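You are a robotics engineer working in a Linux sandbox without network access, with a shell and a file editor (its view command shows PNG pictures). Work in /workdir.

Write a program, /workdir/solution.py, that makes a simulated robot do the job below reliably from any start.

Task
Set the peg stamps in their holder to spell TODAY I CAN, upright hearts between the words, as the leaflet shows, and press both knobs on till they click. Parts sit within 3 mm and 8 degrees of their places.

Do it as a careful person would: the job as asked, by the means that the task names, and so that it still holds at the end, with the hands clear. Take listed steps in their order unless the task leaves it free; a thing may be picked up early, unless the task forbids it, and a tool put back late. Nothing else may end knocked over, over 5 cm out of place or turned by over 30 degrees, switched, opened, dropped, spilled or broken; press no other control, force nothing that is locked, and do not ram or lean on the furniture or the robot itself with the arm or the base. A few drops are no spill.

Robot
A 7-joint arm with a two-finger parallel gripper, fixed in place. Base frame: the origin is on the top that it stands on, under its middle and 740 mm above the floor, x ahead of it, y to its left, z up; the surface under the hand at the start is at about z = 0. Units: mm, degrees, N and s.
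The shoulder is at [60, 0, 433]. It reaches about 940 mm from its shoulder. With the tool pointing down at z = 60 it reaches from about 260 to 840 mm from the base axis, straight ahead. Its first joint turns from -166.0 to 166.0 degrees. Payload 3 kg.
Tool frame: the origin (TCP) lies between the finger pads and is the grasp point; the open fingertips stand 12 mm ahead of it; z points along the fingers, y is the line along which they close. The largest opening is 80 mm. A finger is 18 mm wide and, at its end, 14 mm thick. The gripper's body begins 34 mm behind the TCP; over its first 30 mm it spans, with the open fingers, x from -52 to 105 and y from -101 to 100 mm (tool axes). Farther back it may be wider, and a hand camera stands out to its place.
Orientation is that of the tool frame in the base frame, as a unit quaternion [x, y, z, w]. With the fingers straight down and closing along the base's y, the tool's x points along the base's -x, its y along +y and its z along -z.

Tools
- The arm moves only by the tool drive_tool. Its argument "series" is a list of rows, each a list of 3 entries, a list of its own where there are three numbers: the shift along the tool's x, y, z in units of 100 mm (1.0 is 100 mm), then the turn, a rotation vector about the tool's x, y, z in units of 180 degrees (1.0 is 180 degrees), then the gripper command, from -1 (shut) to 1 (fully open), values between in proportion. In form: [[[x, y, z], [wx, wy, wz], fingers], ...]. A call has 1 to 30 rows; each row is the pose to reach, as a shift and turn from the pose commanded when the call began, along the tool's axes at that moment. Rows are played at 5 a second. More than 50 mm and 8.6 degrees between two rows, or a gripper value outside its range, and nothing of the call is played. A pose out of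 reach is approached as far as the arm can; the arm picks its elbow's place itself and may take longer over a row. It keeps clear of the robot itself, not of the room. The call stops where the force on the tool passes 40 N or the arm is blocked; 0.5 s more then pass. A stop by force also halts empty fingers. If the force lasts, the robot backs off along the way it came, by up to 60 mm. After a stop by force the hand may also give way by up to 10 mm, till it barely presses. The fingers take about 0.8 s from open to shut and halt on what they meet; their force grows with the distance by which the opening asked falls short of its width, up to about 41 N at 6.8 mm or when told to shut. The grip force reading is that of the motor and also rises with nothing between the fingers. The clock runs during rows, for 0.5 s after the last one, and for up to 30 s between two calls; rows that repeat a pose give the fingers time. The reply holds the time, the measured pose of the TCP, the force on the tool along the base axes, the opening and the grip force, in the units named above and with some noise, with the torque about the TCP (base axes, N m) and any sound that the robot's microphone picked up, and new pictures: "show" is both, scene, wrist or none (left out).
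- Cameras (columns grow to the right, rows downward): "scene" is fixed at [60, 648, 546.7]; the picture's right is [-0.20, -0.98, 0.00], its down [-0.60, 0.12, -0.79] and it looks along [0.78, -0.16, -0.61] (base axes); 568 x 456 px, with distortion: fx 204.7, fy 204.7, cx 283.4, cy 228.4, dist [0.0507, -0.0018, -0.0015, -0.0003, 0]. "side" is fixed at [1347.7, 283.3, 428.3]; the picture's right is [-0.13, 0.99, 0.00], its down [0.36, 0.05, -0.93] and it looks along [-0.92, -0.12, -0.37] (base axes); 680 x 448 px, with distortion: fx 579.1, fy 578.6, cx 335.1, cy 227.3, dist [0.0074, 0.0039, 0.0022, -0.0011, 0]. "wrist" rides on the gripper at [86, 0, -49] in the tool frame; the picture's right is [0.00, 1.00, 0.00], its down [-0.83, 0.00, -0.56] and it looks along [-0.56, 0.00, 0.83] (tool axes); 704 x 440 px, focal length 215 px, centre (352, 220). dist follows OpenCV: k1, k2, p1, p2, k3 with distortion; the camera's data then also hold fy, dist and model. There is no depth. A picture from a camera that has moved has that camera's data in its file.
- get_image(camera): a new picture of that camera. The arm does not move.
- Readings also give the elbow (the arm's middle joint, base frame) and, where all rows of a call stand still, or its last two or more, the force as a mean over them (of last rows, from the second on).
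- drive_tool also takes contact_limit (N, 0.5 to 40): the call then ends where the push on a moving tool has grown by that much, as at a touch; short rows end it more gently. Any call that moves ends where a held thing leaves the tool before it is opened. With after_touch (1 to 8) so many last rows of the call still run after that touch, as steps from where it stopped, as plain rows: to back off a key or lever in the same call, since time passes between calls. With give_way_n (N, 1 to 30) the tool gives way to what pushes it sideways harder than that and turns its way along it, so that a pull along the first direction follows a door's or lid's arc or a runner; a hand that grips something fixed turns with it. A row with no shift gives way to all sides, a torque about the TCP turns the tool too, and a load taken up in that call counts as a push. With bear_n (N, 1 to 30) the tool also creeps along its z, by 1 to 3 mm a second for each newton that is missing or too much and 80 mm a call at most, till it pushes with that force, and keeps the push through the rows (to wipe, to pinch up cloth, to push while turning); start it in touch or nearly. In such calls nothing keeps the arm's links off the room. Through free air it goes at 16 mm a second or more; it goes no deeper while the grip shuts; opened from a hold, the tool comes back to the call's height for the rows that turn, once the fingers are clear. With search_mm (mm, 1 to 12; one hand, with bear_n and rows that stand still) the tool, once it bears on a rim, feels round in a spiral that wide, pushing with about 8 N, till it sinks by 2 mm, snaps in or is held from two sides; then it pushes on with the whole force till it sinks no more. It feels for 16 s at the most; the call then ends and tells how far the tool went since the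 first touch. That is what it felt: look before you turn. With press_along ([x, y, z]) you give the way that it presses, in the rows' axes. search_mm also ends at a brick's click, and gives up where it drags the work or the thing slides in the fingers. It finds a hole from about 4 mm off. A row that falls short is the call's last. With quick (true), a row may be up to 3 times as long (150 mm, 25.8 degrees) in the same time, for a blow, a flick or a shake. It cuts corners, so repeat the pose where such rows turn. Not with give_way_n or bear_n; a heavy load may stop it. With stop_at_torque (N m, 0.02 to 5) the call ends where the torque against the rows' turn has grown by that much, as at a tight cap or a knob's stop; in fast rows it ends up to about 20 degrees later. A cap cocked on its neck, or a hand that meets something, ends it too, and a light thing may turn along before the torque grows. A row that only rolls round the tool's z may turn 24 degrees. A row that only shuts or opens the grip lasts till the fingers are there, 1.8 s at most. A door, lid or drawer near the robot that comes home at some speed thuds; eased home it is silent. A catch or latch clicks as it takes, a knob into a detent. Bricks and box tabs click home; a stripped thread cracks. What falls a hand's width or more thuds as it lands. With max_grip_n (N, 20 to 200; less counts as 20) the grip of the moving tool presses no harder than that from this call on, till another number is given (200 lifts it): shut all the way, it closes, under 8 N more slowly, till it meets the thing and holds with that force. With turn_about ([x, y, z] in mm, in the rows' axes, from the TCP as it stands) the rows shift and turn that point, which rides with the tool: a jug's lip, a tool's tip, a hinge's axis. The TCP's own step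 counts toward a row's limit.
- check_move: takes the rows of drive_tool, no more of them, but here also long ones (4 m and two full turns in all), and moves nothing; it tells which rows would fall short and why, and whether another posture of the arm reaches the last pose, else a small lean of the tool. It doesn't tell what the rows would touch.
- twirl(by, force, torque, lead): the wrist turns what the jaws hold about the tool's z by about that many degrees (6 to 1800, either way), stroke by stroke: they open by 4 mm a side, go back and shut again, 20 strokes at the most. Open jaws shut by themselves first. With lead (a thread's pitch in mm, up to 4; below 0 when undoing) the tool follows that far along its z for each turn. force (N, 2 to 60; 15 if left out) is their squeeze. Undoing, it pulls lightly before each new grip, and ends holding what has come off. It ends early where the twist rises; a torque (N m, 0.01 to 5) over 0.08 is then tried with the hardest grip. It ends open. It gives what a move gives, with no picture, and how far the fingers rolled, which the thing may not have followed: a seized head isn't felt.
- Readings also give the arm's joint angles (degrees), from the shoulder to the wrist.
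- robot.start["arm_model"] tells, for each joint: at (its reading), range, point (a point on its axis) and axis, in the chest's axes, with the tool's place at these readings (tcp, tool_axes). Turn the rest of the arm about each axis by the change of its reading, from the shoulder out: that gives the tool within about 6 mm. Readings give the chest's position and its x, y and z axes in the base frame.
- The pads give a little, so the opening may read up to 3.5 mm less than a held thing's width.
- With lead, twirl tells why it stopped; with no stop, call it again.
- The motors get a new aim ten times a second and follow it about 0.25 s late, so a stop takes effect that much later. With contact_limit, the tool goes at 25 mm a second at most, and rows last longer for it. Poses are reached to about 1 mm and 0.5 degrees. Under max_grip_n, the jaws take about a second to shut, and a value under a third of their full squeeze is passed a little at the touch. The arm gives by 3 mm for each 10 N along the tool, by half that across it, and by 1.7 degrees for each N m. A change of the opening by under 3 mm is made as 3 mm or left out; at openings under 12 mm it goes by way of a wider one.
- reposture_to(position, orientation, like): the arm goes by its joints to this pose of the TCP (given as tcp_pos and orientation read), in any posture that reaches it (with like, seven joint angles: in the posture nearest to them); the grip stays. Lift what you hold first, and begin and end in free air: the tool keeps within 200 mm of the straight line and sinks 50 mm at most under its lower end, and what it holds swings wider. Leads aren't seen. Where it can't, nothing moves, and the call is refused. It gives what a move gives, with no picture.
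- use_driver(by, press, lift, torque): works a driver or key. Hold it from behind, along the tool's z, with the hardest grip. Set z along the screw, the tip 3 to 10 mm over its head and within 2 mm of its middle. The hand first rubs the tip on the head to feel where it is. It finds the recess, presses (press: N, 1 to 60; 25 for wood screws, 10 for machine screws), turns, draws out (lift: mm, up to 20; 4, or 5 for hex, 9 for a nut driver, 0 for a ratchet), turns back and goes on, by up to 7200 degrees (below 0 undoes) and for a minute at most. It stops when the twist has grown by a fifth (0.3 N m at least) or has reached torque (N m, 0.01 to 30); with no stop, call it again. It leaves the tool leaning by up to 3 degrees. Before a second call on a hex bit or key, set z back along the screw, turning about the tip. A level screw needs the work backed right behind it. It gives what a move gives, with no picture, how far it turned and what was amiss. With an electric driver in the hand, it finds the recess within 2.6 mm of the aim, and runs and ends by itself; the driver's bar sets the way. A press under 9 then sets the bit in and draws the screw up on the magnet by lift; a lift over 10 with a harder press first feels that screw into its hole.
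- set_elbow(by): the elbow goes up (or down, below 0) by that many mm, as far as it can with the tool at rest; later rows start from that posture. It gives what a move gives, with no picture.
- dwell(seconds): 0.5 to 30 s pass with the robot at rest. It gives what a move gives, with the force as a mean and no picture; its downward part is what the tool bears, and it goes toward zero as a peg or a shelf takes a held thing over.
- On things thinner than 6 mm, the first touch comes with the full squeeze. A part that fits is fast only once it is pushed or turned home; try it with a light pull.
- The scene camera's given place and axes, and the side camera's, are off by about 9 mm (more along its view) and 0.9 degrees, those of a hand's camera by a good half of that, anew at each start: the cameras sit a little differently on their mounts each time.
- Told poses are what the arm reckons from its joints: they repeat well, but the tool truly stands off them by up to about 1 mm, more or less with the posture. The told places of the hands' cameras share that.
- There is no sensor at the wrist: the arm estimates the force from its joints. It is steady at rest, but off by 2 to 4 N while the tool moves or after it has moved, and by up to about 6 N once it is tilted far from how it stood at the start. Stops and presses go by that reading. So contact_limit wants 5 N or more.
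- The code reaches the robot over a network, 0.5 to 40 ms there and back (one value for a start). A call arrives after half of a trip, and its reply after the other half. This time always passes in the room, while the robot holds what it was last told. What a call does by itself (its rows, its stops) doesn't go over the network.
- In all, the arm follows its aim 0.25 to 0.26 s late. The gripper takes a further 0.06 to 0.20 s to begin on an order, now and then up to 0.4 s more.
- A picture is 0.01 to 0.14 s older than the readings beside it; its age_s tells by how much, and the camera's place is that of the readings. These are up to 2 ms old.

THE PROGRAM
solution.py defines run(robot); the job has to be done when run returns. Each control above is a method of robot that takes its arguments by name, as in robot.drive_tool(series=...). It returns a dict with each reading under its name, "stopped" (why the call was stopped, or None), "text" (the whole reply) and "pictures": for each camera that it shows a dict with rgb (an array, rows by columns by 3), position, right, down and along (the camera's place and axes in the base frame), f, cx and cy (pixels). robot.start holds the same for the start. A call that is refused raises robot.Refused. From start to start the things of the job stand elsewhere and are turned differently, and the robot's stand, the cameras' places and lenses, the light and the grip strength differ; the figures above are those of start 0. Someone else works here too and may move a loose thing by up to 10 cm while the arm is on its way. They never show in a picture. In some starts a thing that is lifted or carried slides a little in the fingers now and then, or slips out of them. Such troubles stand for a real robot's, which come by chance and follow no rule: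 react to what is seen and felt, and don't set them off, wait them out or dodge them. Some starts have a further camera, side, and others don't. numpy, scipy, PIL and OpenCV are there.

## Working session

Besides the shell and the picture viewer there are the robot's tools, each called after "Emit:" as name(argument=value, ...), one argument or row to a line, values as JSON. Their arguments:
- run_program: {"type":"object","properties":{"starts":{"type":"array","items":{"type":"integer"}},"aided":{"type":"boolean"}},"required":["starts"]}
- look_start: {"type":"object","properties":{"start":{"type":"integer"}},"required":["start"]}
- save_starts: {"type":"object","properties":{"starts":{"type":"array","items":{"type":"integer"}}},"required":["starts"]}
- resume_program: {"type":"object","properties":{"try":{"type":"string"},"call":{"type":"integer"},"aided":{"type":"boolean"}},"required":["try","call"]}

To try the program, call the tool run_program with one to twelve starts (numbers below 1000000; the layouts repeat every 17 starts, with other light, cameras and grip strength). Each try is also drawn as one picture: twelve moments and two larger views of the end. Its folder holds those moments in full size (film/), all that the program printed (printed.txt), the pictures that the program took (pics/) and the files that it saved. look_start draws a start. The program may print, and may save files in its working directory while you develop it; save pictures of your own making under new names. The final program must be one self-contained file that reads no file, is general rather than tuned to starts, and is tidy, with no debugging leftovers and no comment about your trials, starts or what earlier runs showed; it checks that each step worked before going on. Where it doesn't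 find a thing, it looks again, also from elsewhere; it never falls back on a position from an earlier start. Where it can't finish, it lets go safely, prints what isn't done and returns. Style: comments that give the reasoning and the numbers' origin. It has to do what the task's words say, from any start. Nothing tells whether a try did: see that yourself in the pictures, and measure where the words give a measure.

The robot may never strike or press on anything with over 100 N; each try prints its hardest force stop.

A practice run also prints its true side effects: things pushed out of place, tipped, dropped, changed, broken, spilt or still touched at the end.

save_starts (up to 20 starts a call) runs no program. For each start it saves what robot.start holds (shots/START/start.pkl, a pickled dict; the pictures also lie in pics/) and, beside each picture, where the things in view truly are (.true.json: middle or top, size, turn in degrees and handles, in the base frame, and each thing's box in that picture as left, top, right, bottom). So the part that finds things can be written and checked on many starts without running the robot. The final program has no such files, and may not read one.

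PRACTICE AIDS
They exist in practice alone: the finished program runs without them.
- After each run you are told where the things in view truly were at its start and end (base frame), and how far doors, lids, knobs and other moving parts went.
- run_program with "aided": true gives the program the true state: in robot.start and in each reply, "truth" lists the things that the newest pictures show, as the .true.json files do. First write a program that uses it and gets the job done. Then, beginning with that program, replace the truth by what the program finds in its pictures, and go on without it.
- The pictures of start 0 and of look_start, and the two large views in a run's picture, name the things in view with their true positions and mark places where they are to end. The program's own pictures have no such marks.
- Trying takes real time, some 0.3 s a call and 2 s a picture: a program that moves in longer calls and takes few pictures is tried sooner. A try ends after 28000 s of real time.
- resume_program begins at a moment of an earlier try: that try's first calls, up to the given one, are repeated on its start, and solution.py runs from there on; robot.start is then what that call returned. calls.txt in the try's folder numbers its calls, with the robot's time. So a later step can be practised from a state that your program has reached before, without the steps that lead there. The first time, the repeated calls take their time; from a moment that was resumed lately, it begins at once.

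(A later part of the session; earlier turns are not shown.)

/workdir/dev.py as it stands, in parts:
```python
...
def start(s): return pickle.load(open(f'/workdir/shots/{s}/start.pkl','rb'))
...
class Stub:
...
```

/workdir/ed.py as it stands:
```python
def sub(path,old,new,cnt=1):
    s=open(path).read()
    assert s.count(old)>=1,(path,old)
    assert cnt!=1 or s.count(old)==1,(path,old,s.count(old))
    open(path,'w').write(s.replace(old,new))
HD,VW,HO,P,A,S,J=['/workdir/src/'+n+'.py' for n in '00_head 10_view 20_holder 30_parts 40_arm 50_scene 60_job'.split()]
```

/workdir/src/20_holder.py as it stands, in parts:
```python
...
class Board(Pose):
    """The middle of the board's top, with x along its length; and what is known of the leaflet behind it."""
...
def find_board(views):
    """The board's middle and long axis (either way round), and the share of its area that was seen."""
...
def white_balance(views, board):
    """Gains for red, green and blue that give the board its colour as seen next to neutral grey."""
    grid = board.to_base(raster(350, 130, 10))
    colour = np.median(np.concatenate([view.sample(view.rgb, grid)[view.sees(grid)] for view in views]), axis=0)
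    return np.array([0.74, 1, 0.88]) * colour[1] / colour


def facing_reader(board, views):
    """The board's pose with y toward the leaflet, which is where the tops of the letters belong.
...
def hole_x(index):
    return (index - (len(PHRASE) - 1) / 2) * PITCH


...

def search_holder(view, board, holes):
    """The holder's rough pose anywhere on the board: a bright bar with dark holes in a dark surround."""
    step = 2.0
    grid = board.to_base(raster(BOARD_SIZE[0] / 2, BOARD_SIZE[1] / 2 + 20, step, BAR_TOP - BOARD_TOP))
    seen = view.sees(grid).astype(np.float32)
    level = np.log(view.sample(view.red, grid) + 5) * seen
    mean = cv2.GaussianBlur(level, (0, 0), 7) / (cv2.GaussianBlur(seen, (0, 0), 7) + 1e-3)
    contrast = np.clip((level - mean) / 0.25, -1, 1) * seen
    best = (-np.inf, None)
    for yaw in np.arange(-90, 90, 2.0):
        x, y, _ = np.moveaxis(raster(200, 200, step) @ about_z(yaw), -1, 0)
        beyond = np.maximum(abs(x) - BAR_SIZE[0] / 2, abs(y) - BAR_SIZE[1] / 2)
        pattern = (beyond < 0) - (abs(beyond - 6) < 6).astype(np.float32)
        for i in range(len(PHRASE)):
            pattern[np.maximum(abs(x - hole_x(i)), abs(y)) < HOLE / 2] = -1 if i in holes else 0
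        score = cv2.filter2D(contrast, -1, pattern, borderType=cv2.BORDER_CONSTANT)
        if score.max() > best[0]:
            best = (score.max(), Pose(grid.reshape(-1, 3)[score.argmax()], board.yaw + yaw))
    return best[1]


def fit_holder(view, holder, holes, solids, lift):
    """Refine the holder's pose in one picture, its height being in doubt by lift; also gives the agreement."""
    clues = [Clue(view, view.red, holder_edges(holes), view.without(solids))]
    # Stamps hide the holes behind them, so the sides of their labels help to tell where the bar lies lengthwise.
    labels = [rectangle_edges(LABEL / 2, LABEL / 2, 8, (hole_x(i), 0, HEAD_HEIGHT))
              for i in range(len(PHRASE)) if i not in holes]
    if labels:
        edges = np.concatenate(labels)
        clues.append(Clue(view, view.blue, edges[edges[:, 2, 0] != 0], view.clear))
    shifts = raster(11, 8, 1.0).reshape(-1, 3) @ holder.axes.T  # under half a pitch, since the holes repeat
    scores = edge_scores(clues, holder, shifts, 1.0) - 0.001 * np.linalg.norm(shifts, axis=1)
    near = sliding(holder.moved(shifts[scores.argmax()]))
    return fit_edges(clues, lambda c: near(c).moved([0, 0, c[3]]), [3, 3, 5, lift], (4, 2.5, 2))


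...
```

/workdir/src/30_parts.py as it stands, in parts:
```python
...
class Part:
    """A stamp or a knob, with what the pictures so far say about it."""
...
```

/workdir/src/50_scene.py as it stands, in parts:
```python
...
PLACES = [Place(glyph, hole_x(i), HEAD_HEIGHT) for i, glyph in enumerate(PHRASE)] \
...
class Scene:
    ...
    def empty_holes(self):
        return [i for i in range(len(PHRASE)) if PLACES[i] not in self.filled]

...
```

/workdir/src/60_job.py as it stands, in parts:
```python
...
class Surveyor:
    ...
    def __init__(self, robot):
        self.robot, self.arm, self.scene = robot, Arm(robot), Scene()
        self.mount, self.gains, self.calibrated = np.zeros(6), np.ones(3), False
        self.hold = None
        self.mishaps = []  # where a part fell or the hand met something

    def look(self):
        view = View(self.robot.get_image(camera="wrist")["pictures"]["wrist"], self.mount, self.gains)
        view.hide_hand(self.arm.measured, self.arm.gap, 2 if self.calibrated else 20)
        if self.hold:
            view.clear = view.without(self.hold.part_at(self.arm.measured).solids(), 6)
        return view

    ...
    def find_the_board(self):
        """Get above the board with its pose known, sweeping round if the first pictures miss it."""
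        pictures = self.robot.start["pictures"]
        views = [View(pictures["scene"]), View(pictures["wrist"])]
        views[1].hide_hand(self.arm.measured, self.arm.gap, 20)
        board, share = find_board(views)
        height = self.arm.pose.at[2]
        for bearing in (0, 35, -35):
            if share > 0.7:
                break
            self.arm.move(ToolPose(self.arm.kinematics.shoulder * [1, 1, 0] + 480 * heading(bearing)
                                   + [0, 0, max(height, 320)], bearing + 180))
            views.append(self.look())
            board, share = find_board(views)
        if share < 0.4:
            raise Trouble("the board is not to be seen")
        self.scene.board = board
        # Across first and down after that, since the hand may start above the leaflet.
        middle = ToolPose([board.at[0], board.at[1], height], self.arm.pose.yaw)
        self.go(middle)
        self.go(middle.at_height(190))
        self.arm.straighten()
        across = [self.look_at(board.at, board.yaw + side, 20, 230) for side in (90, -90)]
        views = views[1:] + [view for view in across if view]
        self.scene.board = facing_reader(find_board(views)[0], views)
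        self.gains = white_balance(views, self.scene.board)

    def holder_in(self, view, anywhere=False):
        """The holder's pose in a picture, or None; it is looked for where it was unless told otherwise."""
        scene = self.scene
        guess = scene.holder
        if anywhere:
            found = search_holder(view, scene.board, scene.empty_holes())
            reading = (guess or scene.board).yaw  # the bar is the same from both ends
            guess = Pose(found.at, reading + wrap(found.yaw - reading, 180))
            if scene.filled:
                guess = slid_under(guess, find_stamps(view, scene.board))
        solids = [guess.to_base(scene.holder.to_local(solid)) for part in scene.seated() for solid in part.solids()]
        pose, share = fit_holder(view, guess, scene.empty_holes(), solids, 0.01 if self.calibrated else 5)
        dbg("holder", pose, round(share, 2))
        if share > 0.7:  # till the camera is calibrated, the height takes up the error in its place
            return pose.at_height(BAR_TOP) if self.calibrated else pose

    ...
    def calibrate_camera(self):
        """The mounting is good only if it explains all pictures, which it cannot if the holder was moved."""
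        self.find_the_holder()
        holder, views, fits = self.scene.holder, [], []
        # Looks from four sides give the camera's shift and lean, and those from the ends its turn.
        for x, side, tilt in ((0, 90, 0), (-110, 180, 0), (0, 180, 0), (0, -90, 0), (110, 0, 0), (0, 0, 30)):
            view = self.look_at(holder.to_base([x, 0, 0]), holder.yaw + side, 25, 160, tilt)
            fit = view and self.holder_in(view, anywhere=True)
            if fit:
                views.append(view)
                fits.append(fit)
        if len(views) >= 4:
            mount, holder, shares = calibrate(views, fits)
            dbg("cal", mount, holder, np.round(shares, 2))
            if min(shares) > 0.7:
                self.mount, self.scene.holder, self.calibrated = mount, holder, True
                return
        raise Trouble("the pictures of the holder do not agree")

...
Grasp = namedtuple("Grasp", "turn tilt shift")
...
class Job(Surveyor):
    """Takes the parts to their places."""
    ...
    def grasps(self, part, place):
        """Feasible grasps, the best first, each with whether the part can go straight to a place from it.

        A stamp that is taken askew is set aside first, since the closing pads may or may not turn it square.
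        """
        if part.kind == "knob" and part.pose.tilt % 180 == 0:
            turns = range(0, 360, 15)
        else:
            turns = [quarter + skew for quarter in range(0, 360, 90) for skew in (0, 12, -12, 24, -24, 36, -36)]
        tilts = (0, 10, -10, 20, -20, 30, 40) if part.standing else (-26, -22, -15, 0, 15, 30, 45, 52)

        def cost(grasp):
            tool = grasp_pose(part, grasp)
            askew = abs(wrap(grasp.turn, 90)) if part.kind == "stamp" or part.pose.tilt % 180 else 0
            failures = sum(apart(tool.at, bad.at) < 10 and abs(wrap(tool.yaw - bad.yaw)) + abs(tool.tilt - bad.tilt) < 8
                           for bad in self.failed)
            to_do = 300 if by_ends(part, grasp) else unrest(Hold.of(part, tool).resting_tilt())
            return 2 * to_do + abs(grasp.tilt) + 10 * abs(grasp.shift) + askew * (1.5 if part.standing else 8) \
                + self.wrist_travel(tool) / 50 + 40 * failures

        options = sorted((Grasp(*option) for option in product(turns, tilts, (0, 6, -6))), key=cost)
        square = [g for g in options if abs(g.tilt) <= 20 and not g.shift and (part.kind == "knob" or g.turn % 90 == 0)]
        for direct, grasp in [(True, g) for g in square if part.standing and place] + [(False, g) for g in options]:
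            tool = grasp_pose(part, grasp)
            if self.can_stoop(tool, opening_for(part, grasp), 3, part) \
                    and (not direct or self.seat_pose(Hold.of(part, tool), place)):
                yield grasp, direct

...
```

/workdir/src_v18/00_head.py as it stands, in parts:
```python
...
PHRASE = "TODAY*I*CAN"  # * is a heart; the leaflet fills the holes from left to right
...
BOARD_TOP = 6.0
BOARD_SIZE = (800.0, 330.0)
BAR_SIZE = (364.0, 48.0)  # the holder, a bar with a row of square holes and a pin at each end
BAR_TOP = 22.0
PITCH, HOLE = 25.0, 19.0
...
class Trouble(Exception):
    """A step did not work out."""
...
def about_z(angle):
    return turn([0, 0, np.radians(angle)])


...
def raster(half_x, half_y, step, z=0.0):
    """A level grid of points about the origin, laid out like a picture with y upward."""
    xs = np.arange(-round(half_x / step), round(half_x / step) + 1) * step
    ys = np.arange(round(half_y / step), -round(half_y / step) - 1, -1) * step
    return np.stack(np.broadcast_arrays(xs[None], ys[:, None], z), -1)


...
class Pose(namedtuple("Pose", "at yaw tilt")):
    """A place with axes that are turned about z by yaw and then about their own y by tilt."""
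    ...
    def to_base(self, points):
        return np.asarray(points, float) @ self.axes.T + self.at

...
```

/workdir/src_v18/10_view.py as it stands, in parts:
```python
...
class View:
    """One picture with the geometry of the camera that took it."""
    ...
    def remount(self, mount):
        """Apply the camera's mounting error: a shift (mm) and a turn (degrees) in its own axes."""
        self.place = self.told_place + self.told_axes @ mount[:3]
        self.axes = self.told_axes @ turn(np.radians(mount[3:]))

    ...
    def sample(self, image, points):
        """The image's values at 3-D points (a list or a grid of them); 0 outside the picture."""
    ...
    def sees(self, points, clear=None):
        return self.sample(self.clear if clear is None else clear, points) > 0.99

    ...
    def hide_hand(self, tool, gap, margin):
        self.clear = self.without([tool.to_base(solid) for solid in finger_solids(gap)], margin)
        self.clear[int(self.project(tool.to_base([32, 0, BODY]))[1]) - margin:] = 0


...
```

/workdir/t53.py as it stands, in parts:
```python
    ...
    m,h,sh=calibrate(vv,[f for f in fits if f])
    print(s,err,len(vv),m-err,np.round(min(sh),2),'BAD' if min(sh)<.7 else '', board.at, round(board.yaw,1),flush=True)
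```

```bash
cd /workdir; cat > e53.py <<'EOF'
from ed import *
s=open(HO).read()
a=s.index("def search_holder"); b=s.index("def fit_holder")
s=s[:a]+'''def search_holder(view, board, holes, lift):
    """The holder's rough pose anywhere on the board: a bright bar with dark holes in a dark surround.

    Its height is in doubt by lift, and is tried out to four times that.
    """
    step = 2.0

    def matches(height, yaws):
        grid = board.to_base(raster(BOARD_SIZE[0] / 2, BOARD_SIZE[1] / 2 + 20, step, height - BOARD_TOP))
        seen = view.sees(grid).astype(np.float32)
        level = np.log(view.sample(view.red, grid) + 5) * seen
        mean = cv2.GaussianBlur(level, (0, 0), 7) / (cv2.GaussianBlur(seen, (0, 0), 7) + 1e-3)
        contrast = np.clip((level - mean) / 0.25, -1, 1) * seen
        for yaw in yaws:
            x, y, _ = np.moveaxis(raster(200, 200, step) @ about_z(yaw - board.yaw), -1, 0)
            beyond = np.maximum(abs(x) - BAR_SIZE[0] / 2, abs(y) - BAR_SIZE[1] / 2)
            pattern = (beyond < 0) - (abs(beyond - 6) < 6).astype(np.float32)
            for i in range(len(PHRASE)):
                pattern[np.maximum(abs(x - hole_x(i)), abs(y)) < HOLE / 2] = -1 if i in holes else 0
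            score = cv2.filter2D(contrast, -1, pattern, borderType=cv2.BORDER_CONSTANT)
            yield score.max(), Pose(grid.reshape(-1, 3)[score.argmax()], yaw)

    def best(found):
        return max(found, key=lambda match: match[0])[1]

    rough = best(matches(BAR_TOP, board.yaw + np.arange(-90, 90, 2.0)))
    return best(match for k in range(-4, 5) for match in matches(BAR_TOP + k * lift, rough.yaw + np.arange(-2, 2.1)))


'''+s[b:]
open(HO,'w').write(s)
sub(J,"""        guess = scene.holder
        if anywhere:
            found = search_holder(view, scene.board, scene.empty_holes())
""","""        # Till the camera is calibrated, the holder's height has to take up the error in the camera's place.
        guess, lift = scene.holder, 0.01 if self.calibrated else 6
        if anywhere:
            found = search_holder(view, scene.board, scene.empty_holes(), lift)
""")
sub(J,"scene.empty_holes(), solids, 0.01 if self.calibrated else 5)","scene.empty_holes(), solids, lift)")
sub(J,"        if share > 0.7:  # till the camera is calibrated, the height takes up the error in its place\n","        if share > 0.7:\n")
sub(J,"""        self.hold = None
        self.mishaps = []""","""        self.overviews = []  # the pictures that show the whole board
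        self.hold = None
        self.mishaps = []""")
sub(J,"""        views = views[1:] + [view for view in across if view]
        self.scene.board = facing_reader(find_board(views)[0], views)
        self.gains = white_balance(views, self.scene.board)
""","""        self.overviews = views[1:] + [view for view in across if view]
        self.measure_board()
        self.gains = white_balance(self.overviews, self.scene.board)

    def measure_board(self):
        for view in self.overviews:
            view.remount(self.mount)
        self.scene.board = facing_reader(find_board(self.overviews)[0], self.overviews)
""")
sub(J,"""                self.mount, self.scene.holder, self.calibrated = mount, holder, True
                return
""","""                self.mount, self.scene.holder, self.calibrated = mount, holder, True
                return self.measure_board()
""")
sub(J,"""        options = sorted((Grasp(*option) for option in product(turns, tilts, (0, 6, -6))), key=cost)
""","""        options = [Grasp(*option) for option in product(turns, tilts, (0, 6, -6))]
        if part.standing and part.kind == "stamp":  # beyond the arm's reach, the fingertips can still nip its near edge
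            options += [Grasp(quarter, tilt, -np.sign(tilt) * back)
                        for quarter, tilt, back in product(range(0, 360, 90), (-26, 32, 42), (9, 12, 15, 18))]
        options.sort(key=cost)
""")
EOF
python3 e53.py; sed -i 's/print(s,err,len(vv),m-err/j.overviews=views; j.mount=m; j.measure_board(); board=j.scene.board; print(s,err,len(vv),m-err/' t53.py; time (OMP_NUM_THREADS=1 python3 t53.py 1 > a1.txt &  OMP_NUM_THREADS=1 python3 t53.py 2 > a2.txt; wait); cat a1.txt a2.txt
```

```text
101 [ 2.07  4.93  3.3  -1.04  0.72  0.36] 6 [-0.01  0.04 -0.1  -0.01  0.   -0.  ] 0.95  [ 487.43 -284.81    6.  ] 137.5
101 [-3.22  3.49  3.65  0.24  0.02  0.44] 6 [-0.05 -0.05 -0.   -0.    0.    0.  ] 0.95  [ 487.43 -284.81    6.  ] 137.5
101 [-4.42 -0.98 -4.82  0.48  0.03 -0.23] 6 [ 0.02  0.04 -0.04 -0.01  0.    0.  ] 0.95  [ 487.43 -284.81    6.  ] 137.5
101 [-4.69 -1.54  0.08 -0.22  1.04  0.81] 6 [ 0.02 -0.06  0.06 -0.    0.    0.  ] 0.95  [ 487.43 -284.81    6.  ] 137.5
101 [-16.27 -11.33  -1.75  -0.34   0.17   0.17] 6 [0.02 0.02 0.01 0.02 0.01 0.  ] 0.95  [ 487.43 -284.81    6.  ] 137.5
102 [12.71 -6.67 -3.78  1.63  0.52  0.53] 6 [ 0.05  0.08 -0.06 -0.01 -0.01  0.01] 0.96  [524.48 139.05   6.  ] 181.8
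102 [-3.08 -9.89  1.67  0.09 -0.98 -0.55] 6 [-0.21  0.07 -0.09  0.01 -0.   -0.  ] 0.96  [524.48 138.98   6.  ] 181.8
102 [-0.43 -5.67 -0.98  0.08  0.03 -0.41] 6 [-0.06  0.01  0.    0.01 -0.    0.  ] 0.96  [524.48 139.05   6.  ] 181.8
102 [ 3.56  5.35  3.21 -0.65  0.59 -0.4 ] 6 [ 0.06 -0.04 -0.05  0.    0.   -0.01] 0.96  [524.48 139.49   6.  ] 181.9
102 [ 5.27 -6.43  9.14 -0.02 -1.   -0.25] 6 [-0.38 -0.03  0.21  0.01 -0.   -0.  ] 0.96  [524.48 138.98   6.  ] 181.8
103 [ 0.32  1.64 -9.82 -0.89  0.16 -0.37] 6 [ 0.05 -0.07 -0.01  0.   -0.   -0.  ] 0.95  [555.64 146.01   6.  ] 178.5
103 [  1.41   4.56 -16.49   0.2    0.98  -0.24] 6 [-0.16  0.19  0.04  0.   -0.    0.01] 0.95  [555.64 146.06   6.  ] 178.5
103 [-4.86  4.51  2.53  0.72 -0.28 -1.19] 6 [ 0.04 -0.04  0.03 -0.01  0.01  0.  ] 0.95  [555.64 146.11   6.  ] 178.5
103 [-0.66 -2.67  7.75  0.15 -1.3  -0.96] 6 [-0.24 -0.01 -0.05  0.03 -0.01  0.  ] 0.95  [555.6  146.06   6.  ] 178.6
103 [ 5.3   4.08 -6.4  -0.    0.36  0.37] 6 [-0.04  0.11  0.04  0.   -0.    0.  ] 0.95  [555.64 146.01   6.  ] 178.5
104 [ 5.26  1.54 -0.95 -0.21  0.84 -1.8 ] 6 [ 0.21 -0.5  -0.12 -0.09 -0.04 -0.01] 0.95  [539.09 164.14   6.  ] 177.8
104 [ -0.83   0.2  -14.25   0.27  -0.52   0.69] 6 [ 0.22 -0.36  0.01 -0.09 -0.03 -0.01] 0.95  [539.09 164.14   6.  ] 177.8
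104 [-0.75  4.01 12.19  0.31 -0.7  -1.21] 6 [ 0.2  -0.32 -0.   -0.1  -0.04 -0.01] 0.95  [539.09 164.14   6.  ] 177.8
104 [10.52 -0.67 -6.89  0.12 -0.15  0.68] 6 [ 0.17 -0.22 -0.03 -0.08 -0.03 -0.01] 0.95  [539.09 164.14   6.  ] 177.8
104 [ 0.2   0.08 -7.15  0.38 -0.83  0.53] 6 [ 0.25 -0.32  0.01 -0.09 -0.03 -0.01] 0.95  [539.09 164.14   6.  ] 177.8
105 [  9.14  -9.15 -24.66   0.49   2.04  -0.8 ] 6 [-0.92  0.19 -0.35 -0.03 -0.05 -0.03] 0.92  [449.99 311.49   6.  ] 45.8
105 [-7.5   3.53 -8.41 -0.4  -0.28  0.43] 6 [ 0.05 -0.19  0.05 -0.03 -0.06 -0.05] 0.92  [450.16 311.32   6.  ] 45.9
105 [-2.43  1.67 -1.77 -0.68 -0.26 -0.76] 6 [ 0.05 -0.1   0.07 -0.03 -0.06 -0.04] 0.92  [450.16 311.32   6.  ] 45.9
105 [  0.04  -6.74 -10.93   1.17  -0.04  -0.04] 6 [ 0.07  0.18 -0.09 -0.03 -0.06 -0.04] 0.92  [449.99 311.49   6.  ] 45.8
105 [ 3.07 -2.53 -2.29  0.34  0.23 -0.93] 6 [-0.01 -0.14  0.06 -0.03 -0.05 -0.04] 0.92  [449.99 311.49   6.  ] 45.8
106 [  5.    -3.54 -10.56  -0.72  -0.31   1.3 ] 6 [ 0.23 -0.06  0.17  0.01  0.01 -0.  ] 0.96  [ 527.97 -218.48    6.  ] 131.8
106 [ -7.05   0.96 -21.38  -0.     0.72  -0.19] 6 [-0.06 -0.13  0.03  0.02  0.   -0.  ] 0.96  [ 527.92 -218.46    6.  ] 131.8
106 [-3.78  1.39  7.    0.53  1.58  0.17] 6 [ 0.11 -0.08  0.07 -0.02  0.01 -0.  ] 0.96  [ 528.05 -218.46    6.  ] 131.8
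106 [-3.55 -0.76 -0.72  0.09 -0.02  0.14] 6 [-0.   -0.02 -0.02  0.    0.01  0.  ] 0.96  [ 527.97 -218.48    6.  ] 131.8
106 [-10.03   4.98  -5.75  -0.94   0.51   1.05] 6 [-0.1  -0.3  -0.11  0.01  0.01 -0.01] 0.96  [ 527.92 -218.46    6.  ] 131.8
101 [ 1.13 -3.14 -4.13 -1.95  1.44  0.92] 5 [-0.07 -0.09  0.07  0.    0.01 -0.01] 0.95  [ 487.43 -284.81    6.  ] 137.5
101 [-1.95  4.64  2.81 -0.44  0.78 -0.25] 6 [ 0.04  0.02 -0.02 -0.    0.    0.  ] 0.95  [ 487.43 -284.81    6.  ] 137.5
101 [-1.97 -4.75  4.55 -0.08  0.44 -0.49] 6 [-0.05  0.01  0.01 -0.    0.01  0.  ] 0.95  [ 487.43 -284.81    6.  ] 137.5
101 [ 0.76 -5.35  8.41  0.15  0.26  0.33] 6 [-0.    0.03 -0.01  0.02  0.01  0.  ] 0.95  [ 487.35 -284.93    6.  ] 137.5
101 [-6.06  4.7  20.57 -1.31 -1.38 -1.2 ] 6 [-0.53  0.56 -0.31 -0.01  0.01 -0.  ] 0.95  [ 487.43 -284.81    6.  ] 137.5
102 [ 5.05  0.77 10.78  0.58  0.17  0.23] 6 [-0.14 -0.17  0.09 -0.02 -0.    0.  ] 0.96  [524.48 139.05   6.  ] 181.8
102 [ -1.02   5.21 -11.3   -0.34   0.19   1.44] 6 [ 0.08 -0.13 -0.06 -0.02  0.   -0.  ] 0.96  [524.48 139.49   6.  ] 181.9
102 [-4.59 -6.47 -5.63  0.78 -0.19  1.06] 6 [ 0.19  0.02 -0.16 -0.01 -0.    0.01] 0.96  [524.48 139.05   6.  ] 181.8
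102 [-11.24   6.77  10.35  -1.13   0.12   0.97] 6 [-0.22  0.13 -0.33 -0.01  0.01 -0.01] 0.96  [524.47 139.43   6.  ] 181.8
102 [ 0.53  6.   23.75  0.22 -0.22 -0.62] 6 [-0.37 -0.05  0.03  0.01 -0.01  0.  ] 0.96  [524.48 139.5    6.  ] 181.9
103 [ 3.89 -1.18 -1.79 -0.08  0.52 -0.85] 6 [-0.02 -0.04 -0.02  0.    0.    0.  ] 0.95  [555.64 146.06   6.  ] 178.5
103 [ -9.18 -14.6   11.99   0.06   1.21  -0.01] 6 [ 0.28  0.17  0.02  0.11 -0.02  0.02] 0.94  [555.57 145.8    6.  ] 178.5
103 [-4.45  2.87 -0.77 -1.   -0.71  1.41] 6 [-0.07 -0.14 -0.12 -0.   -0.01 -0.  ] 0.95  [555.64 146.06   6.  ] 178.5
103 [ 2.13  2.5  -2.77 -0.55  0.71 -0.08] 6 [-0.02 -0.   -0.02  0.   -0.    0.  ] 0.95  [555.64 146.01   6.  ] 178.5
103 [-4.55 -0.8  -9.06  0.15  0.9  -0.67] 6 [-0.08  0.14  0.03  0.    0.    0.01] 0.95  [555.64 146.01   6.  ] 178.5
104 [ 8.57 -4.01  1.53 -0.67 -0.18  0.04] 6 [ 0.2  -0.31  0.05 -0.1  -0.03 -0.  ] 0.95  [539.09 164.14   6.  ] 177.8
104 [-2.61 -4.22 -6.78 -0.66 -1.26 -0.21] 6 [ 0.27 -0.43  0.06 -0.09 -0.03 -0.  ] 0.95  [539.09 164.14   6.  ] 177.8
104 [ 2.41  5.45  6.47  1.97  0.25 -0.37] 5 [ 0.31 -0.53  0.12 -0.1  -0.04 -0.02] 0.95  [539.05 164.33   6.  ] 177.9
104 [11.23 -6.28  9.68 -0.76  0.28 -1.57] 6 [ 0.12 -0.51  0.01 -0.12 -0.04 -0.  ] 0.95  [538.68 164.26   6.  ] 177.9
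104 [ 5.4  -0.95 -9.68  1.34  0.61  0.04] 6 [ 0.02 -0.15 -0.11 -0.09 -0.03 -0.01] 0.95  [539.09 164.14   6.  ] 177.8
105 [-4.47 -0.26 -1.64  0.58  0.64 -0.53] 6 [ 0.02 -0.07  0.14 -0.03 -0.06 -0.04] 0.92  [450.16 311.32   6.  ] 45.9
105 [ -3.3   -3.19 -13.49  -0.47  -0.07   0.55] 6 [ 0.11 -0.17  0.09 -0.03 -0.06 -0.04] 0.92  [450.16 311.32   6.  ] 45.9
105 [ 7.92 -4.85  5.51 -0.36  1.66 -0.04] 6 [ 0.19 -0.13 -0.13 -0.03 -0.06 -0.04] 0.92  [450.01 311.46   6.  ] 45.9
105 [ 3.01 -5.62 -8.11  0.16 -0.31  0.28] 6 [ 0.12 -0.02  0.06 -0.03 -0.06 -0.05] 0.92  [449.99 311.49   6.  ] 45.8
105 [-9.37  3.97 -8.99  1.38 -0.23  0.88] 6 [ 0.01 -0.01  0.17 -0.03 -0.06 -0.05] 0.92  [450.16 311.32   6.  ] 45.9
106 [-8.37  2.57 -8.88 -0.39  0.02 -0.25] 6 [ 0.08 -0.07 -0.1   0.02  0.   -0.  ] 0.96  [ 527.92 -218.46    6.  ] 131.8
106 [ 1.59  4.49  6.53 -0.07 -1.09 -0.64] 6 [-0.15  0.06  0.01  0.01  0.    0.01] 0.96  [ 527.86 -218.38    6.  ] 131.8
106 [ -1.17 -12.73   7.52  -0.19  -0.2    0.76] 6 [0.08 0.23 0.17 0.06 0.   0.01] 0.95  [ 527.83 -218.37    6.  ] 131.8
106 [  4.01   1.33 -10.01   0.25   0.28  -0.71] 6 [ 0.06 -0.06  0.03  0.02  0.    0.  ] 0.96  [ 527.86 -218.38    6.  ] 131.8
106 [  6.26   3.05 -19.7    0.1   -1.01   0.91] 6 [0.48 0.01 0.17 0.01 0.01 0.01] 0.96  [ 527.92 -218.46    6.  ] 131.8
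real	4m18.174s
user	8m30.993s
sys	0m0.629s
```

```bash
cd /workdir; cat > e54.py <<'EOF'
from ed import *
sub(J,"""        self.scene.board = facing_reader(find_board(self.overviews)[0], self.overviews)
""","""        board, share = find_board(self.overviews)
        if share < 0.7:
            raise Trouble("the board is not seen whole")
        self.scene.board = facing_reader(board, self.overviews)
""")
EOF
python3 e54.py; cat > t54.py <<'EOF'
from dev import *
j=Job(Stub(start(103))); j.calibrated=True
j.scene.board=Board([555.6,146,6],178.5); j.scene.board.leaflet_sides=(1,); j.scene.holder=Pose([555,111,22],178.4)
j.scene.board.foot=j.scene.board.foot+30
for x in (905,915,925,930,933,936):
  row=[]
  for yaw in range(179,179+90,10):
    p=Part('stamp',Pose([x,49,37],yaw),1.0); j.scene.loose=[p]
    g=next(j.grasps(p,PLACES[3]),None)
    row.append(g and (g[0].turn,g[0].tilt,int(g[0].shift)))
  print(x,row)
EOF
python3 t54.py; cat mk.sh; cat dbg.py; cat lg.sh; cat drop.py | head -60
```

```text
905 [(180, 30, 0), (180, 30, 0), (168, 30, 0), (156, 30, 0), (156, 30, 0), (102, 40, 0), (90, 40, 0), (90, 40, 0), (90, 30, 0)]
915 [(180, 40, 0), (180, 40, 0), (168, 40, 0), (156, 40, 0), (144, 40, 0), (126, 40, 0), (114, 40, 0), (102, 40, 0), (90, 40, 0)]
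925 [(180, 42, -9), (180, 42, -9), None, None, None, None, None, (90, 42, -15), (90, 42, -12)]
930 [(180, 42, -15), (180, 42, -15), None, None, None, None, None, None, (90, 42, -15)]
933 [(180, 42, -18), (180, 42, -18), None, None, None, None, None, None, (90, 42, -18)]
936 [None, None, None, None, None, None, None, None, None]
#!/bin/bash
# usage: mk.sh [extra files...]
cd /workdir; cat src/[0-9]*.py "$@" > solution.py; python3 -m py_compile solution.py && wc -l solution.py


# ---- development only
import pickle as _pk, builtins as _bi
_LOGF=open('log.txt','w')
def dbg(*a): _bi.print(*a,file=_LOGF,flush=True)
np.set_printoptions(suppress=True,precision=2,linewidth=200)
_STD=('stopped','text','time','tcp_pos','orientation','force','wrist_torque','finger_gap','gripper_force','joint angles','elbow','chest position','chest axes','truth','pictures',"joints allow a turn about the tool's z of",'stops so far')
_drive=Arm.drive
def _d(self,poses,**o):
    r=_drive(self,poses,**o); g=self.reading; m=self.measured; t=poses[-1]
    extra={k:v for k,v in g.items() if k not in _STD and not k.startswith('stopped in') and k!='mean force'}
    dbg('  mv t%.0f'%g['time'],t.at.round(1),round(t.yaw,1),round(t.tilt,1),'err',(m.at-t.at).round(1),'F',g['force'],'gap',g['finger_gap'],g['gripper_force'],'q',np.round(g['joint angles']).astype(int).tolist(),o or '',(r or '')[:70],extra or '')
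    return r
Arm.drive=_d
_st=Arm.straighten
def _s(self):
    q=self.joints; _st(self)
    if abs(q-self.joints).max()>0: dbg('  straighten',q.round(),self.joints.round(),(self.measured.at-self.pose.at).round(1))
Arm.straighten=_s
_look=Surveyor.look; _LOG=[]
def _l(self,*a,**k):
    got={}; rb=self.robot
    class P:
        def __getattr__(s,n): return getattr(rb,n)
        def get_image(s,**kw): got.update(rb.get_image(**kw)); return got
    self.robot=P()
    try: v=_look(self,*a,**k)
    finally: self.robot=rb
    dbg('  pic',len(_LOG))
    _pk.dump(dict(pic=got['pictures']['wrist'],gap=self.arm.gap,mount=self.mount,gains=self.gains,hold=self.hold and tuple(self.hold),truth=got.get('truth'),t=self.arm.reading['time'],holder=self.scene.holder and tuple(self.scene.holder),board=self.scene.board and tuple(self.scene.board)),open('v%03d.pkl'%len(_LOG),'wb'))
    v.truth=got.get('truth')
    if self.hold and v.truth:
        P=self.hold.part_at(self.arm.measured); t=min(v.truth,key=lambda t:np.linalg.norm(P.middle-t['centre']))
        dbg('  true held',t['name'],P.pose.to_local(t['centre'])+[0,0,15.5],'yaw',round(wrap(t['yaw']-P.pose.yaw,90)),'tilt',t['tilt'],'exp',round(P.pose.tilt))
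    _LOG.append(1)
    return v
Surveyor.look=_l
#!/bin/bash
grep -v '^  mv\|^  pic\|^  straight\|^knob?' /workdir/runs/$1/log.txt | cut -c1-${2:-260}

# ---- development only: put parts down badly
_take=Job.take; _DONE=set()
SCEN={0:(40,-35,40,14),1:(-40,-5,40,16),2:(-20,72,40,14),3:(-70,0,30,14),5:(60,35,30,10),7:(-30,35,30,22),9:(20,-2,40,12),11:(-150,0,40,14),12:(150,35,30,14)}
def _t(self,part,grasp):
    _take(self,part,grasp)
    k=len(self.scene.filled)
    if k in _DONE or k not in SCEN or not part.standing: return
    _DONE.add(k); B=self.scene.board
    rng=np.random.default_rng(int(abs(B.at[0]*10))+k)
    if SCEN[k]=='spare':
        sp=min((p for p in self.scene.loose if p.name in SPARES),key=lambda p:abs(B.to_local(p.middle)[1]))
        d=np.sign(-B.to_local(sp.middle)[1])*B.axes[:,1]
        # sweep the held part through the spare's head
        for yaw in rng.uniform(0,360,60):
            a=self.hold.tool_for(resting(self.hold.kind,sp.middle-40*d,yaw,0,BOARD_TOP+24)); b=a.moved(45*d)
            if self.can_stoop(a,35,1) and self.can_stoop(b,35,1,sp) and self.route(a.at_height(CARRY+10)): break
        else: dbg('FORCED none',k); return
        self.travel(a.at_height(CARRY+10)); self.go(a); self.go(b); self.arm.grip(50); self.hold=None; self.mishaps.append(b.at)
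        self.rise(); v=self.look()
        dbg('FORCED spare',sp.name,[(t['name'],t['centre'],t['yaw'],t['tilt']) for t in v.truth if apart(t['centre'],b.at)<70])
        raise Lost('forced',b.at)
    x,y,tilt,h=SCEN[k]; at=B.to_base([x,y,0])
    floor=BAR_TOP if self.scene.holder_distance(at)<12 else B.floor(at)
    if y>170: B.foot=np.maximum(B.foot,215)
    for yaw,tilt in [(a,t) for t in (tilt,30,-26) for a in rng.uniform(0,360,40)]:
        tool=self.hold.tool_for(resting(self.hold.kind,at,yaw,self.hold.lean-tilt,floor+h))
        if self.can_stoop(tool,35,1) and self.route(tool.at_height(CARRY+10)): break
    else: dbg('FORCED none',k); return
    self.travel(tool.at_height(CARRY+10)); self.go(tool)
    self.arm.grip(50); self.hold=None; self.mishaps.append(tool.at)
    self.rise(); v=self.look()
    t=min(v.truth,key=lambda t:apart(t['centre'],at)+1000*('stamp holder' in t['name'] or 'board' in t['name']))
    dbg('FORCED',k,t['name'],t['centre'],B.to_local(t['centre']).round(),t['yaw'],t['tilt'])
    raise Lost('forced',tool.at)
Job.take=_t
```

```bash
cd /workdir; cat > e55.py <<'EOF'
from ed import *
sub(J,"""        pictures = self.robot.start["pictures"]
        views = [View(pictures["scene"]), View(pictures["wrist"])]
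        views[1].hide_hand(self.arm.measured, self.arm.gap, 20)
""","""        views = [View(self.robot.start["pictures"]["scene"]), self.look()]
""")
EOF
python3 e55.py; ./mk.sh dbg.py
```

```text
1903 solution.py
```

Emit:
run_program(
  starts=[103,107,108,109,110,111],
  aided=true,
)

```text
start 103: the program ran to its end; ended at 422 s after 323 calls; force stops 0; side effects: none; picture: runs/020_start103/film.png
truly, at the start (base frame, mm): stamp holder middle [555.0, 112.0, 19.0], turned 178.0 degrees; letter t stamp middle [296.0, 164.0, 22.0], turned -93.0 degrees; letter o stamp middle [793.0, 95.0, 22.0], turned 86.0 degrees; letter d stamp middle [702.0, 232.0, 22.0], turned -90.0 degrees; letter a stamp middle [239.0, 245.0, 22.0], turned 172.0 degrees; letter y stamp middle [812.0, 237.0, 22.0], turned 48.0 degrees; heart stamp middle [877.0, 158.0, 22.0], turned -2.0 degrees; letter i stamp middle [237.0, 175.0, 22.0], turned -177.0 degrees; heart stamp middle [389.0, 241.0, 22.0], turned 178.0 degrees; letter c stamp middle [807.0, 160.0, 22.0], turned 88.0 degrees; letter a stamp middle [875.0, 88.0, 22.0], turned -179.0 degrees; letter n stamp middle [305.0, 104.0, 22.0], turned 174.0 degrees; holder knob middle [591.0, 224.0, 22.0], turned 65.0 degrees; holder knob middle [499.0, 238.0, 22.0], turned 178.0 degrees; prompt stamp leaflet middle [494.0, -176.0, 133.0], turned 179.0 degrees
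truly, at the end (base frame, mm): stamp holder middle [555.0, 110.0, 19.0], turned 179.0 degrees; letter t stamp middle [681.0, 108.0, 23.0], turned 179.0 degrees; letter o stamp middle [656.0, 108.0, 23.0], turned 179.0 degrees; letter d stamp middle [630.0, 108.0, 23.0], turned 179.0 degrees; letter a stamp middle [456.0, 112.0, 23.0], turned 179.0 degrees; letter y stamp middle [581.0, 109.0, 23.0], turned 179.0 degrees; heart stamp middle [506.0, 111.0, 23.0], turned 178.0 degrees; letter i stamp middle [531.0, 110.0, 23.0], turned 179.0 degrees; heart stamp middle [556.0, 110.0, 23.0], turned 179.0 degrees; letter c stamp middle [480.0, 111.0, 23.0], turned 179.0 degrees; letter a stamp middle [605.0, 109.0, 23.0], turned 179.0 degrees; letter n stamp middle [430.0, 112.0, 23.0], turned 179.0 degrees; holder knob middle [717.0, 107.0, 38.0], turned 42.0 degrees; holder knob middle [393.0, 112.0, 38.0], turned 164.0 degrees; letter r stamp middle [235.0, 106.0, 22.0], turned 178.0 degrees; letter e stamp middle [309.0, 244.0, 22.0], turned -175.0 degrees
Done: the holder reads TODAY I CAN and both knobs have clicked.

start 107: the program ran to its end; ended at 471 s after 359 calls; force stops 0; side effects: none; picture: runs/020_start107/film.png
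truly, at the start (base frame, mm): stamp holder middle [508.0, 202.0, 19.0], turned -179.0 degrees; letter t stamp middle [267.0, 245.0, 22.0], turned 101.0 degrees; letter o stamp middle [759.0, 190.0, 22.0], turned -175.0 degrees; letter d stamp middle [677.0, 329.0, 22.0], turned -89.0 degrees; letter a stamp middle [187.0, 323.0, 22.0], turned 175.0 degrees; letter y stamp middle [757.0, 330.0, 22.0], turned -179.0 degrees; heart stamp middle [828.0, 261.0, 22.0], turned 1.0 degrees; letter i stamp middle [188.0, 253.0, 22.0], turned -174.0 degrees; heart stamp middle [357.0, 327.0, 22.0], turned -95.0 degrees; letter c stamp middle [775.0, 256.0, 22.0], turned 172.0 degrees; letter a stamp middle [829.0, 191.0, 22.0], turned -176.0 degrees; letter n stamp middle [259.0, 184.0, 22.0], turned 177.0 degrees; holder knob middle [545.0, 311.0, 22.0], turned 66.0 degrees; holder knob middle [434.0, 308.0, 22.0], turned -143.0 degrees; prompt stamp leaflet middle [398.0, -54.0, 133.0], turned 179.0 degrees
truly, at the end (base frame, mm): stamp holder middle [506.0, 201.0, 19.0], turned -180.0 degrees; letter t stamp middle [632.0, 202.0, 23.0], turned -180.0 degrees; letter o stamp middle [607.0, 202.0, 23.0], turned -180.0 degrees; letter d stamp middle [582.0, 202.0, 23.0], turned -180.0 degrees; letter a stamp middle [407.0, 200.0, 23.0], turned 180.0 degrees; letter y stamp middle [532.0, 201.0, 23.0], turned -179.0 degrees; heart stamp middle [457.0, 200.0, 23.0], turned -179.0 degrees; letter i stamp middle [482.0, 201.0, 23.0], turned -180.0 degrees; heart stamp middle [507.0, 201.0, 23.0], turned -179.0 degrees; letter c stamp middle [432.0, 200.0, 23.0], turned -179.0 degrees; letter a stamp middle [557.0, 201.0, 23.0], turned -180.0 degrees; letter n stamp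 middle [382.0, 200.0, 23.0], turned -180.0 degrees; holder knob middle [668.0, 202.0, 38.0], turned 84.0 degrees; holder knob middle [344.0, 200.0, 38.0], turned -150.0 degrees; letter r stamp middle [189.0, 183.0, 22.0], turned -179.0 degrees; letter e stamp middle [257.0, 324.0, 22.0], turned -172.0 degrees
Looking again: the stamp is not seen in its place.
Looking again: the stamp is not seen in its place.
Done: the holder reads TODAY I CAN and both knobs have clicked.

start 108: the program ran to its end; ended at 481 s after 364 calls; force stops 0; side effects: none; picture: runs/020_start108/film.png
truly, at the start (base frame, mm): stamp holder middle [497.0, -254.0, 19.0], turned 135.0 degrees; letter t stamp middle [358.0, -40.0, 22.0], turned 135.0 degrees; letter o stamp middle [664.0, -440.0, 22.0], turned 139.0 degrees; letter d stamp middle [706.0, -285.0, 22.0], turned -135.0 degrees; letter a stamp middle [357.0, 59.0, 22.0], turned 129.0 degrees; letter y stamp middle [763.0, -341.0, 22.0], turned 135.0 degrees; heart stamp middle [766.0, -416.0, 22.0], turned -56.0 degrees; letter i stamp middle [308.0, 10.0, 22.0], turned 140.0 degrees; heart stamp middle [464.0, -46.0, 22.0], turned 135.0 degrees; letter c stamp middle [714.0, -391.0, 22.0], turned 45.0 degrees; letter a stamp middle [714.0, -490.0, 22.0], turned 138.0 degrees; letter n stamp middle [308.0, -89.0, 22.0], turned 131.0 degrees; holder knob middle [632.0, -200.0, 22.0], turned -24.0 degrees; holder knob middle [531.0, -107.0, 22.0], turned -166.0 degrees; prompt stamp leaflet middle [186.0, -372.0, 133.0], turned 147.0 degrees; stamping board middle [522.0, -229.0, 3.0], turned 135.0 degrees
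truly, at the end (base frame, mm): stamp holder middle [494.0, -253.0, 19.0], turned 135.0 degrees; letter t stamp middle [583.0, -342.0, 23.0], turned 135.0 degrees; letter o stamp middle [565.0, -324.0, 23.0], turned 135.0 degrees; letter d stamp middle [547.0, -306.0, 23.0], turned 136.0 degrees; letter a stamp middle [424.0, -183.0, 23.0], turned 135.0 degrees; letter y stamp middle [512.0, -271.0, 23.0], turned 134.0 degrees; heart stamp middle [459.0, -218.0, 23.0], turned 135.0 degrees; letter i stamp middle [476.0, -236.0, 23.0], turned 135.0 degrees; heart stamp middle [494.0, -254.0, 23.0], turned 135.0 degrees; letter c stamp middle [441.0, -201.0, 23.0], turned 135.0 degrees; letter a stamp middle [529.0, -289.0, 23.0], turned 135.0 degrees; letter n stamp middle [406.0, -165.0, 23.0], turned 135.0 degrees; holder knob middle [608.0, -368.0, 38.0], turned -19.0 degrees; holder knob middle [380.0, -139.0, 38.0], turned 167.0 degrees; letter r stamp middle [259.0, -40.0, 22.0], turned 135.0 degrees; letter e stamp middle [407.0, 10.0, 22.0], turned 142.0 degrees
Looking again: the stamp is not seen in its place.
Done: the holder reads TODAY I CAN and both knobs have clicked.

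start 109: the program ran to its end; ended at 605 s after 443 calls; force stops 0; side effects: none; picture: runs/020_start109/film.png
truly, at the start (base frame, mm): stamp holder middle [533.0, 124.0, 19.0], turned 175.0 degrees; letter t stamp middle [309.0, 210.0, 22.0], turned -45.0 degrees; letter o stamp middle [781.0, 87.0, 22.0], turned 179.0 degrees; letter d stamp middle [713.0, 234.0, 22.0], turned -95.0 degrees; letter a stamp middle [225.0, 277.0, 22.0], turned 169.0 degrees; letter y stamp middle [793.0, 227.0, 22.0], turned 175.0 degrees; heart stamp middle [848.0, 171.0, 22.0], turned -84.0 degrees; letter i stamp middle [219.0, 207.0, 22.0], turned 180.0 degrees; heart stamp middle [375.0, 264.0, 22.0], turned 175.0 degrees; letter c stamp middle [787.0, 157.0, 22.0], turned 85.0 degrees; letter a stamp middle [851.0, 81.0, 22.0], turned 178.0 degrees; letter n stamp middle [283.0, 131.0, 22.0], turned 171.0 degrees; holder knob middle [604.0, 243.0, 22.0], turned 175.0 degrees; holder knob middle [476.0, 239.0, 22.0], turned 100.0 degrees; prompt stamp leaflet middle [440.0, -183.0, 133.0], turned -180.0 degrees
truly, at the end (base frame, mm): stamp holder middle [531.0, 128.0, 19.0], turned 176.0 degrees; letter t stamp middle [656.0, 118.0, 23.0], turned 176.0 degrees; letter o stamp middle [631.0, 120.0, 23.0], turned 176.0 degrees; letter d stamp middle [607.0, 122.0, 23.0], turned 176.0 degrees; letter a stamp middle [431.0, 134.0, 23.0], turned 176.0 degrees; letter y stamp middle [557.0, 125.0, 23.0], turned 177.0 degrees; heart stamp middle [482.0, 131.0, 23.0], turned 176.0 degrees; letter i stamp middle [507.0, 129.0, 23.0], turned 176.0 degrees; heart stamp middle [531.0, 128.0, 23.0], turned 176.0 degrees; letter c stamp middle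 [457.0, 133.0, 23.0], turned 176.0 degrees; letter a stamp middle [582.0, 124.0, 23.0], turned 176.0 degrees; letter n stamp middle [407.0, 136.0, 23.0], turned 176.0 degrees; holder knob middle [693.0, 116.0, 38.0], turned 169.0 degrees; holder knob middle [370.0, 139.0, 38.0], turned 82.0 degrees; letter r stamp middle [213.0, 137.0, 22.0], turned 175.0 degrees; letter e stamp middle [295.0, 271.0, 22.0], turned -178.0 degrees
Looking again: the part has slipped out of the fingers.
Looking again: the part has slipped out of the fingers.
Done: the holder reads TODAY I CAN and both knobs have clicked.

start 110: the program ran to its end; ended at 443 s after 347 calls; force stops 0; side effects: none; picture: runs/020_start110/film.png
truly, at the start (base frame, mm): stamp holder middle [523.0, 224.0, 19.0], turned 176.0 degrees; letter t stamp middle [277.0, 296.0, 22.0], turned 176.0 degrees; letter o stamp middle [771.0, 191.0, 22.0], turned 180.0 degrees; letter d stamp middle [701.0, 337.0, 22.0], turned -94.0 degrees; letter a stamp middle [195.0, 381.0, 22.0], turned 116.0 degrees; letter y stamp middle [781.0, 331.0, 22.0], turned 176.0 degrees; heart stamp middle [851.0, 275.0, 22.0], turned 63.0 degrees; letter i stamp middle [207.0, 301.0, 22.0], turned -179.0 degrees; heart stamp middle [362.0, 361.0, 22.0], turned 176.0 degrees; letter c stamp middle [763.0, 274.0, 22.0], turned -127.0 degrees; letter a stamp middle [841.0, 186.0, 22.0], turned 179.0 degrees; letter n stamp middle [272.0, 227.0, 22.0], turned 172.0 degrees; holder knob middle [591.0, 344.0, 22.0], turned 176.0 degrees; holder knob middle [472.0, 353.0, 22.0], turned 176.0 degrees; letter e stamp middle [282.0, 366.0, 22.0], turned -177.0 degrees; letter r stamp middle [202.0, 232.0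, 22.0], turned 176.0 degrees
truly, at the end (base frame, mm): stamp holder middle [523.0, 224.0, 19.0], turned 176.0 degrees; letter t stamp middle [648.0, 215.0, 23.0], turned 176.0 degrees; letter o stamp middle [623.0, 217.0, 23.0], turned 176.0 degrees; letter d stamp middle [598.0, 219.0, 23.0], turned 176.0 degrees; letter a stamp middle [423.0, 231.0, 23.0], turned 176.0 degrees; letter y stamp middle [547.0, 222.0, 23.0], turned 176.0 degrees; heart stamp middle [473.0, 227.0, 23.0], turned 176.0 degrees; letter i stamp middle [498.0, 226.0, 23.0], turned 176.0 degrees; heart stamp middle [523.0, 224.0, 23.0], turned 175.0 degrees; letter c stamp middle [448.0, 229.0, 23.0], turned 176.0 degrees; letter a stamp middle [572.0, 221.0, 23.0], turned 176.0 degrees; letter n stamp middle [399.0, 232.0, 23.0], turned 176.0 degrees; holder knob middle [684.0, 213.0, 38.0], turned 179.0 degrees; holder knob middle [361.0, 235.0, 38.0], turned 168.0 degrees; letter r stamp middle [203.0, 232.0, 22.0], turned 176.0 degrees; letter e stamp middle [282.0, 366.0, 22.0], turned -177.0 degrees
Looking again: the stamp is not seen in its place.
Done: the holder reads TODAY I CAN and both knobs have clicked.

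start 111: the program ran to its end; ended at 423 s after 337 calls; force stops 0; side effects: none; picture: runs/020_start111/film.png
truly, at the start (base frame, mm): stamp holder middle [494.0, -231.0, 19.0], turned -1.0 degrees; letter t stamp middle [739.0, -281.0, 22.0], turned 81.0 degrees; letter o stamp middle [245.0, -209.0, 22.0], turned 3.0 degrees; letter d stamp middle [321.0, -351.0, 22.0], turned 89.0 degrees; letter a stamp middle [827.0, -352.0, 22.0], turned -126.0 degrees; letter y stamp middle [241.0, -349.0, 22.0], turned -1.0 degrees; heart stamp middle [165.0, -263.0, 22.0], turned -54.0 degrees; letter i stamp middle [813.0, -294.0, 22.0], turned 4.0 degrees; heart stamp middle [661.0, -360.0, 22.0], turned -1.0 degrees; letter c stamp middle [243.0, -279.0, 22.0], turned -91.0 degrees; letter a stamp middle [183.0, -202.0, 22.0], turned -15.0 degrees; letter n stamp middle [745.0, -222.0, 22.0], turned -5.0 degrees; holder knob middle [431.0, -354.0, 22.0], turned -1.0 degrees; holder knob middle [551.0, -357.0, 22.0], turned -1.0 degrees; letter b stamp middle [171.0, -348.0, 22.0], turned -1.0 degrees; stamping board middle [493.0, -266.0, 3.0], turned -1.0 degrees
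truly, at the end (base frame, mm): stamp holder middle [494.0, -230.0, 19.0], turned -1.0 degrees; letter t stamp middle [369.0, -227.0, 23.0], turned -2.0 degrees; letter o stamp middle [395.0, -228.0, 23.0], turned -1.0 degrees; letter d stamp middle [420.0, -228.0, 23.0], turned -1.0 degrees; letter a stamp middle [594.0, -232.0, 23.0], turned -1.0 degrees; letter y stamp middle [469.0, -230.0, 23.0], turned -2.0 degrees; heart stamp middle [544.0, -232.0, 23.0], turned -1.0 degrees; letter i stamp middle [519.0, -231.0, 23.0], turned -1.0 degrees; heart stamp middle [494.0, -230.0, 23.0], turned -1.0 degrees; letter c stamp middle [569.0, -232.0, 23.0], turned -1.0 degrees; letter a stamp middle [444.0, -229.0, 23.0], turned -2.0 degrees; letter n stamp middle [619.0, -233.0, 23.0], turned -2.0 degrees; holder knob middle [332.0, -227.0, 38.0], turned 5.0 degrees; holder knob middle [656.0, -234.0, 38.0], turned -10.0 degrees; letter b stamp middle [171.0, -348.0, 22.0], turned -1.0 degrees; stamping board middle [494.0, -266.0, 3.0], turned -1.0 degrees
Done: the holder reads TODAY I CAN and both knobs have clicked.
```

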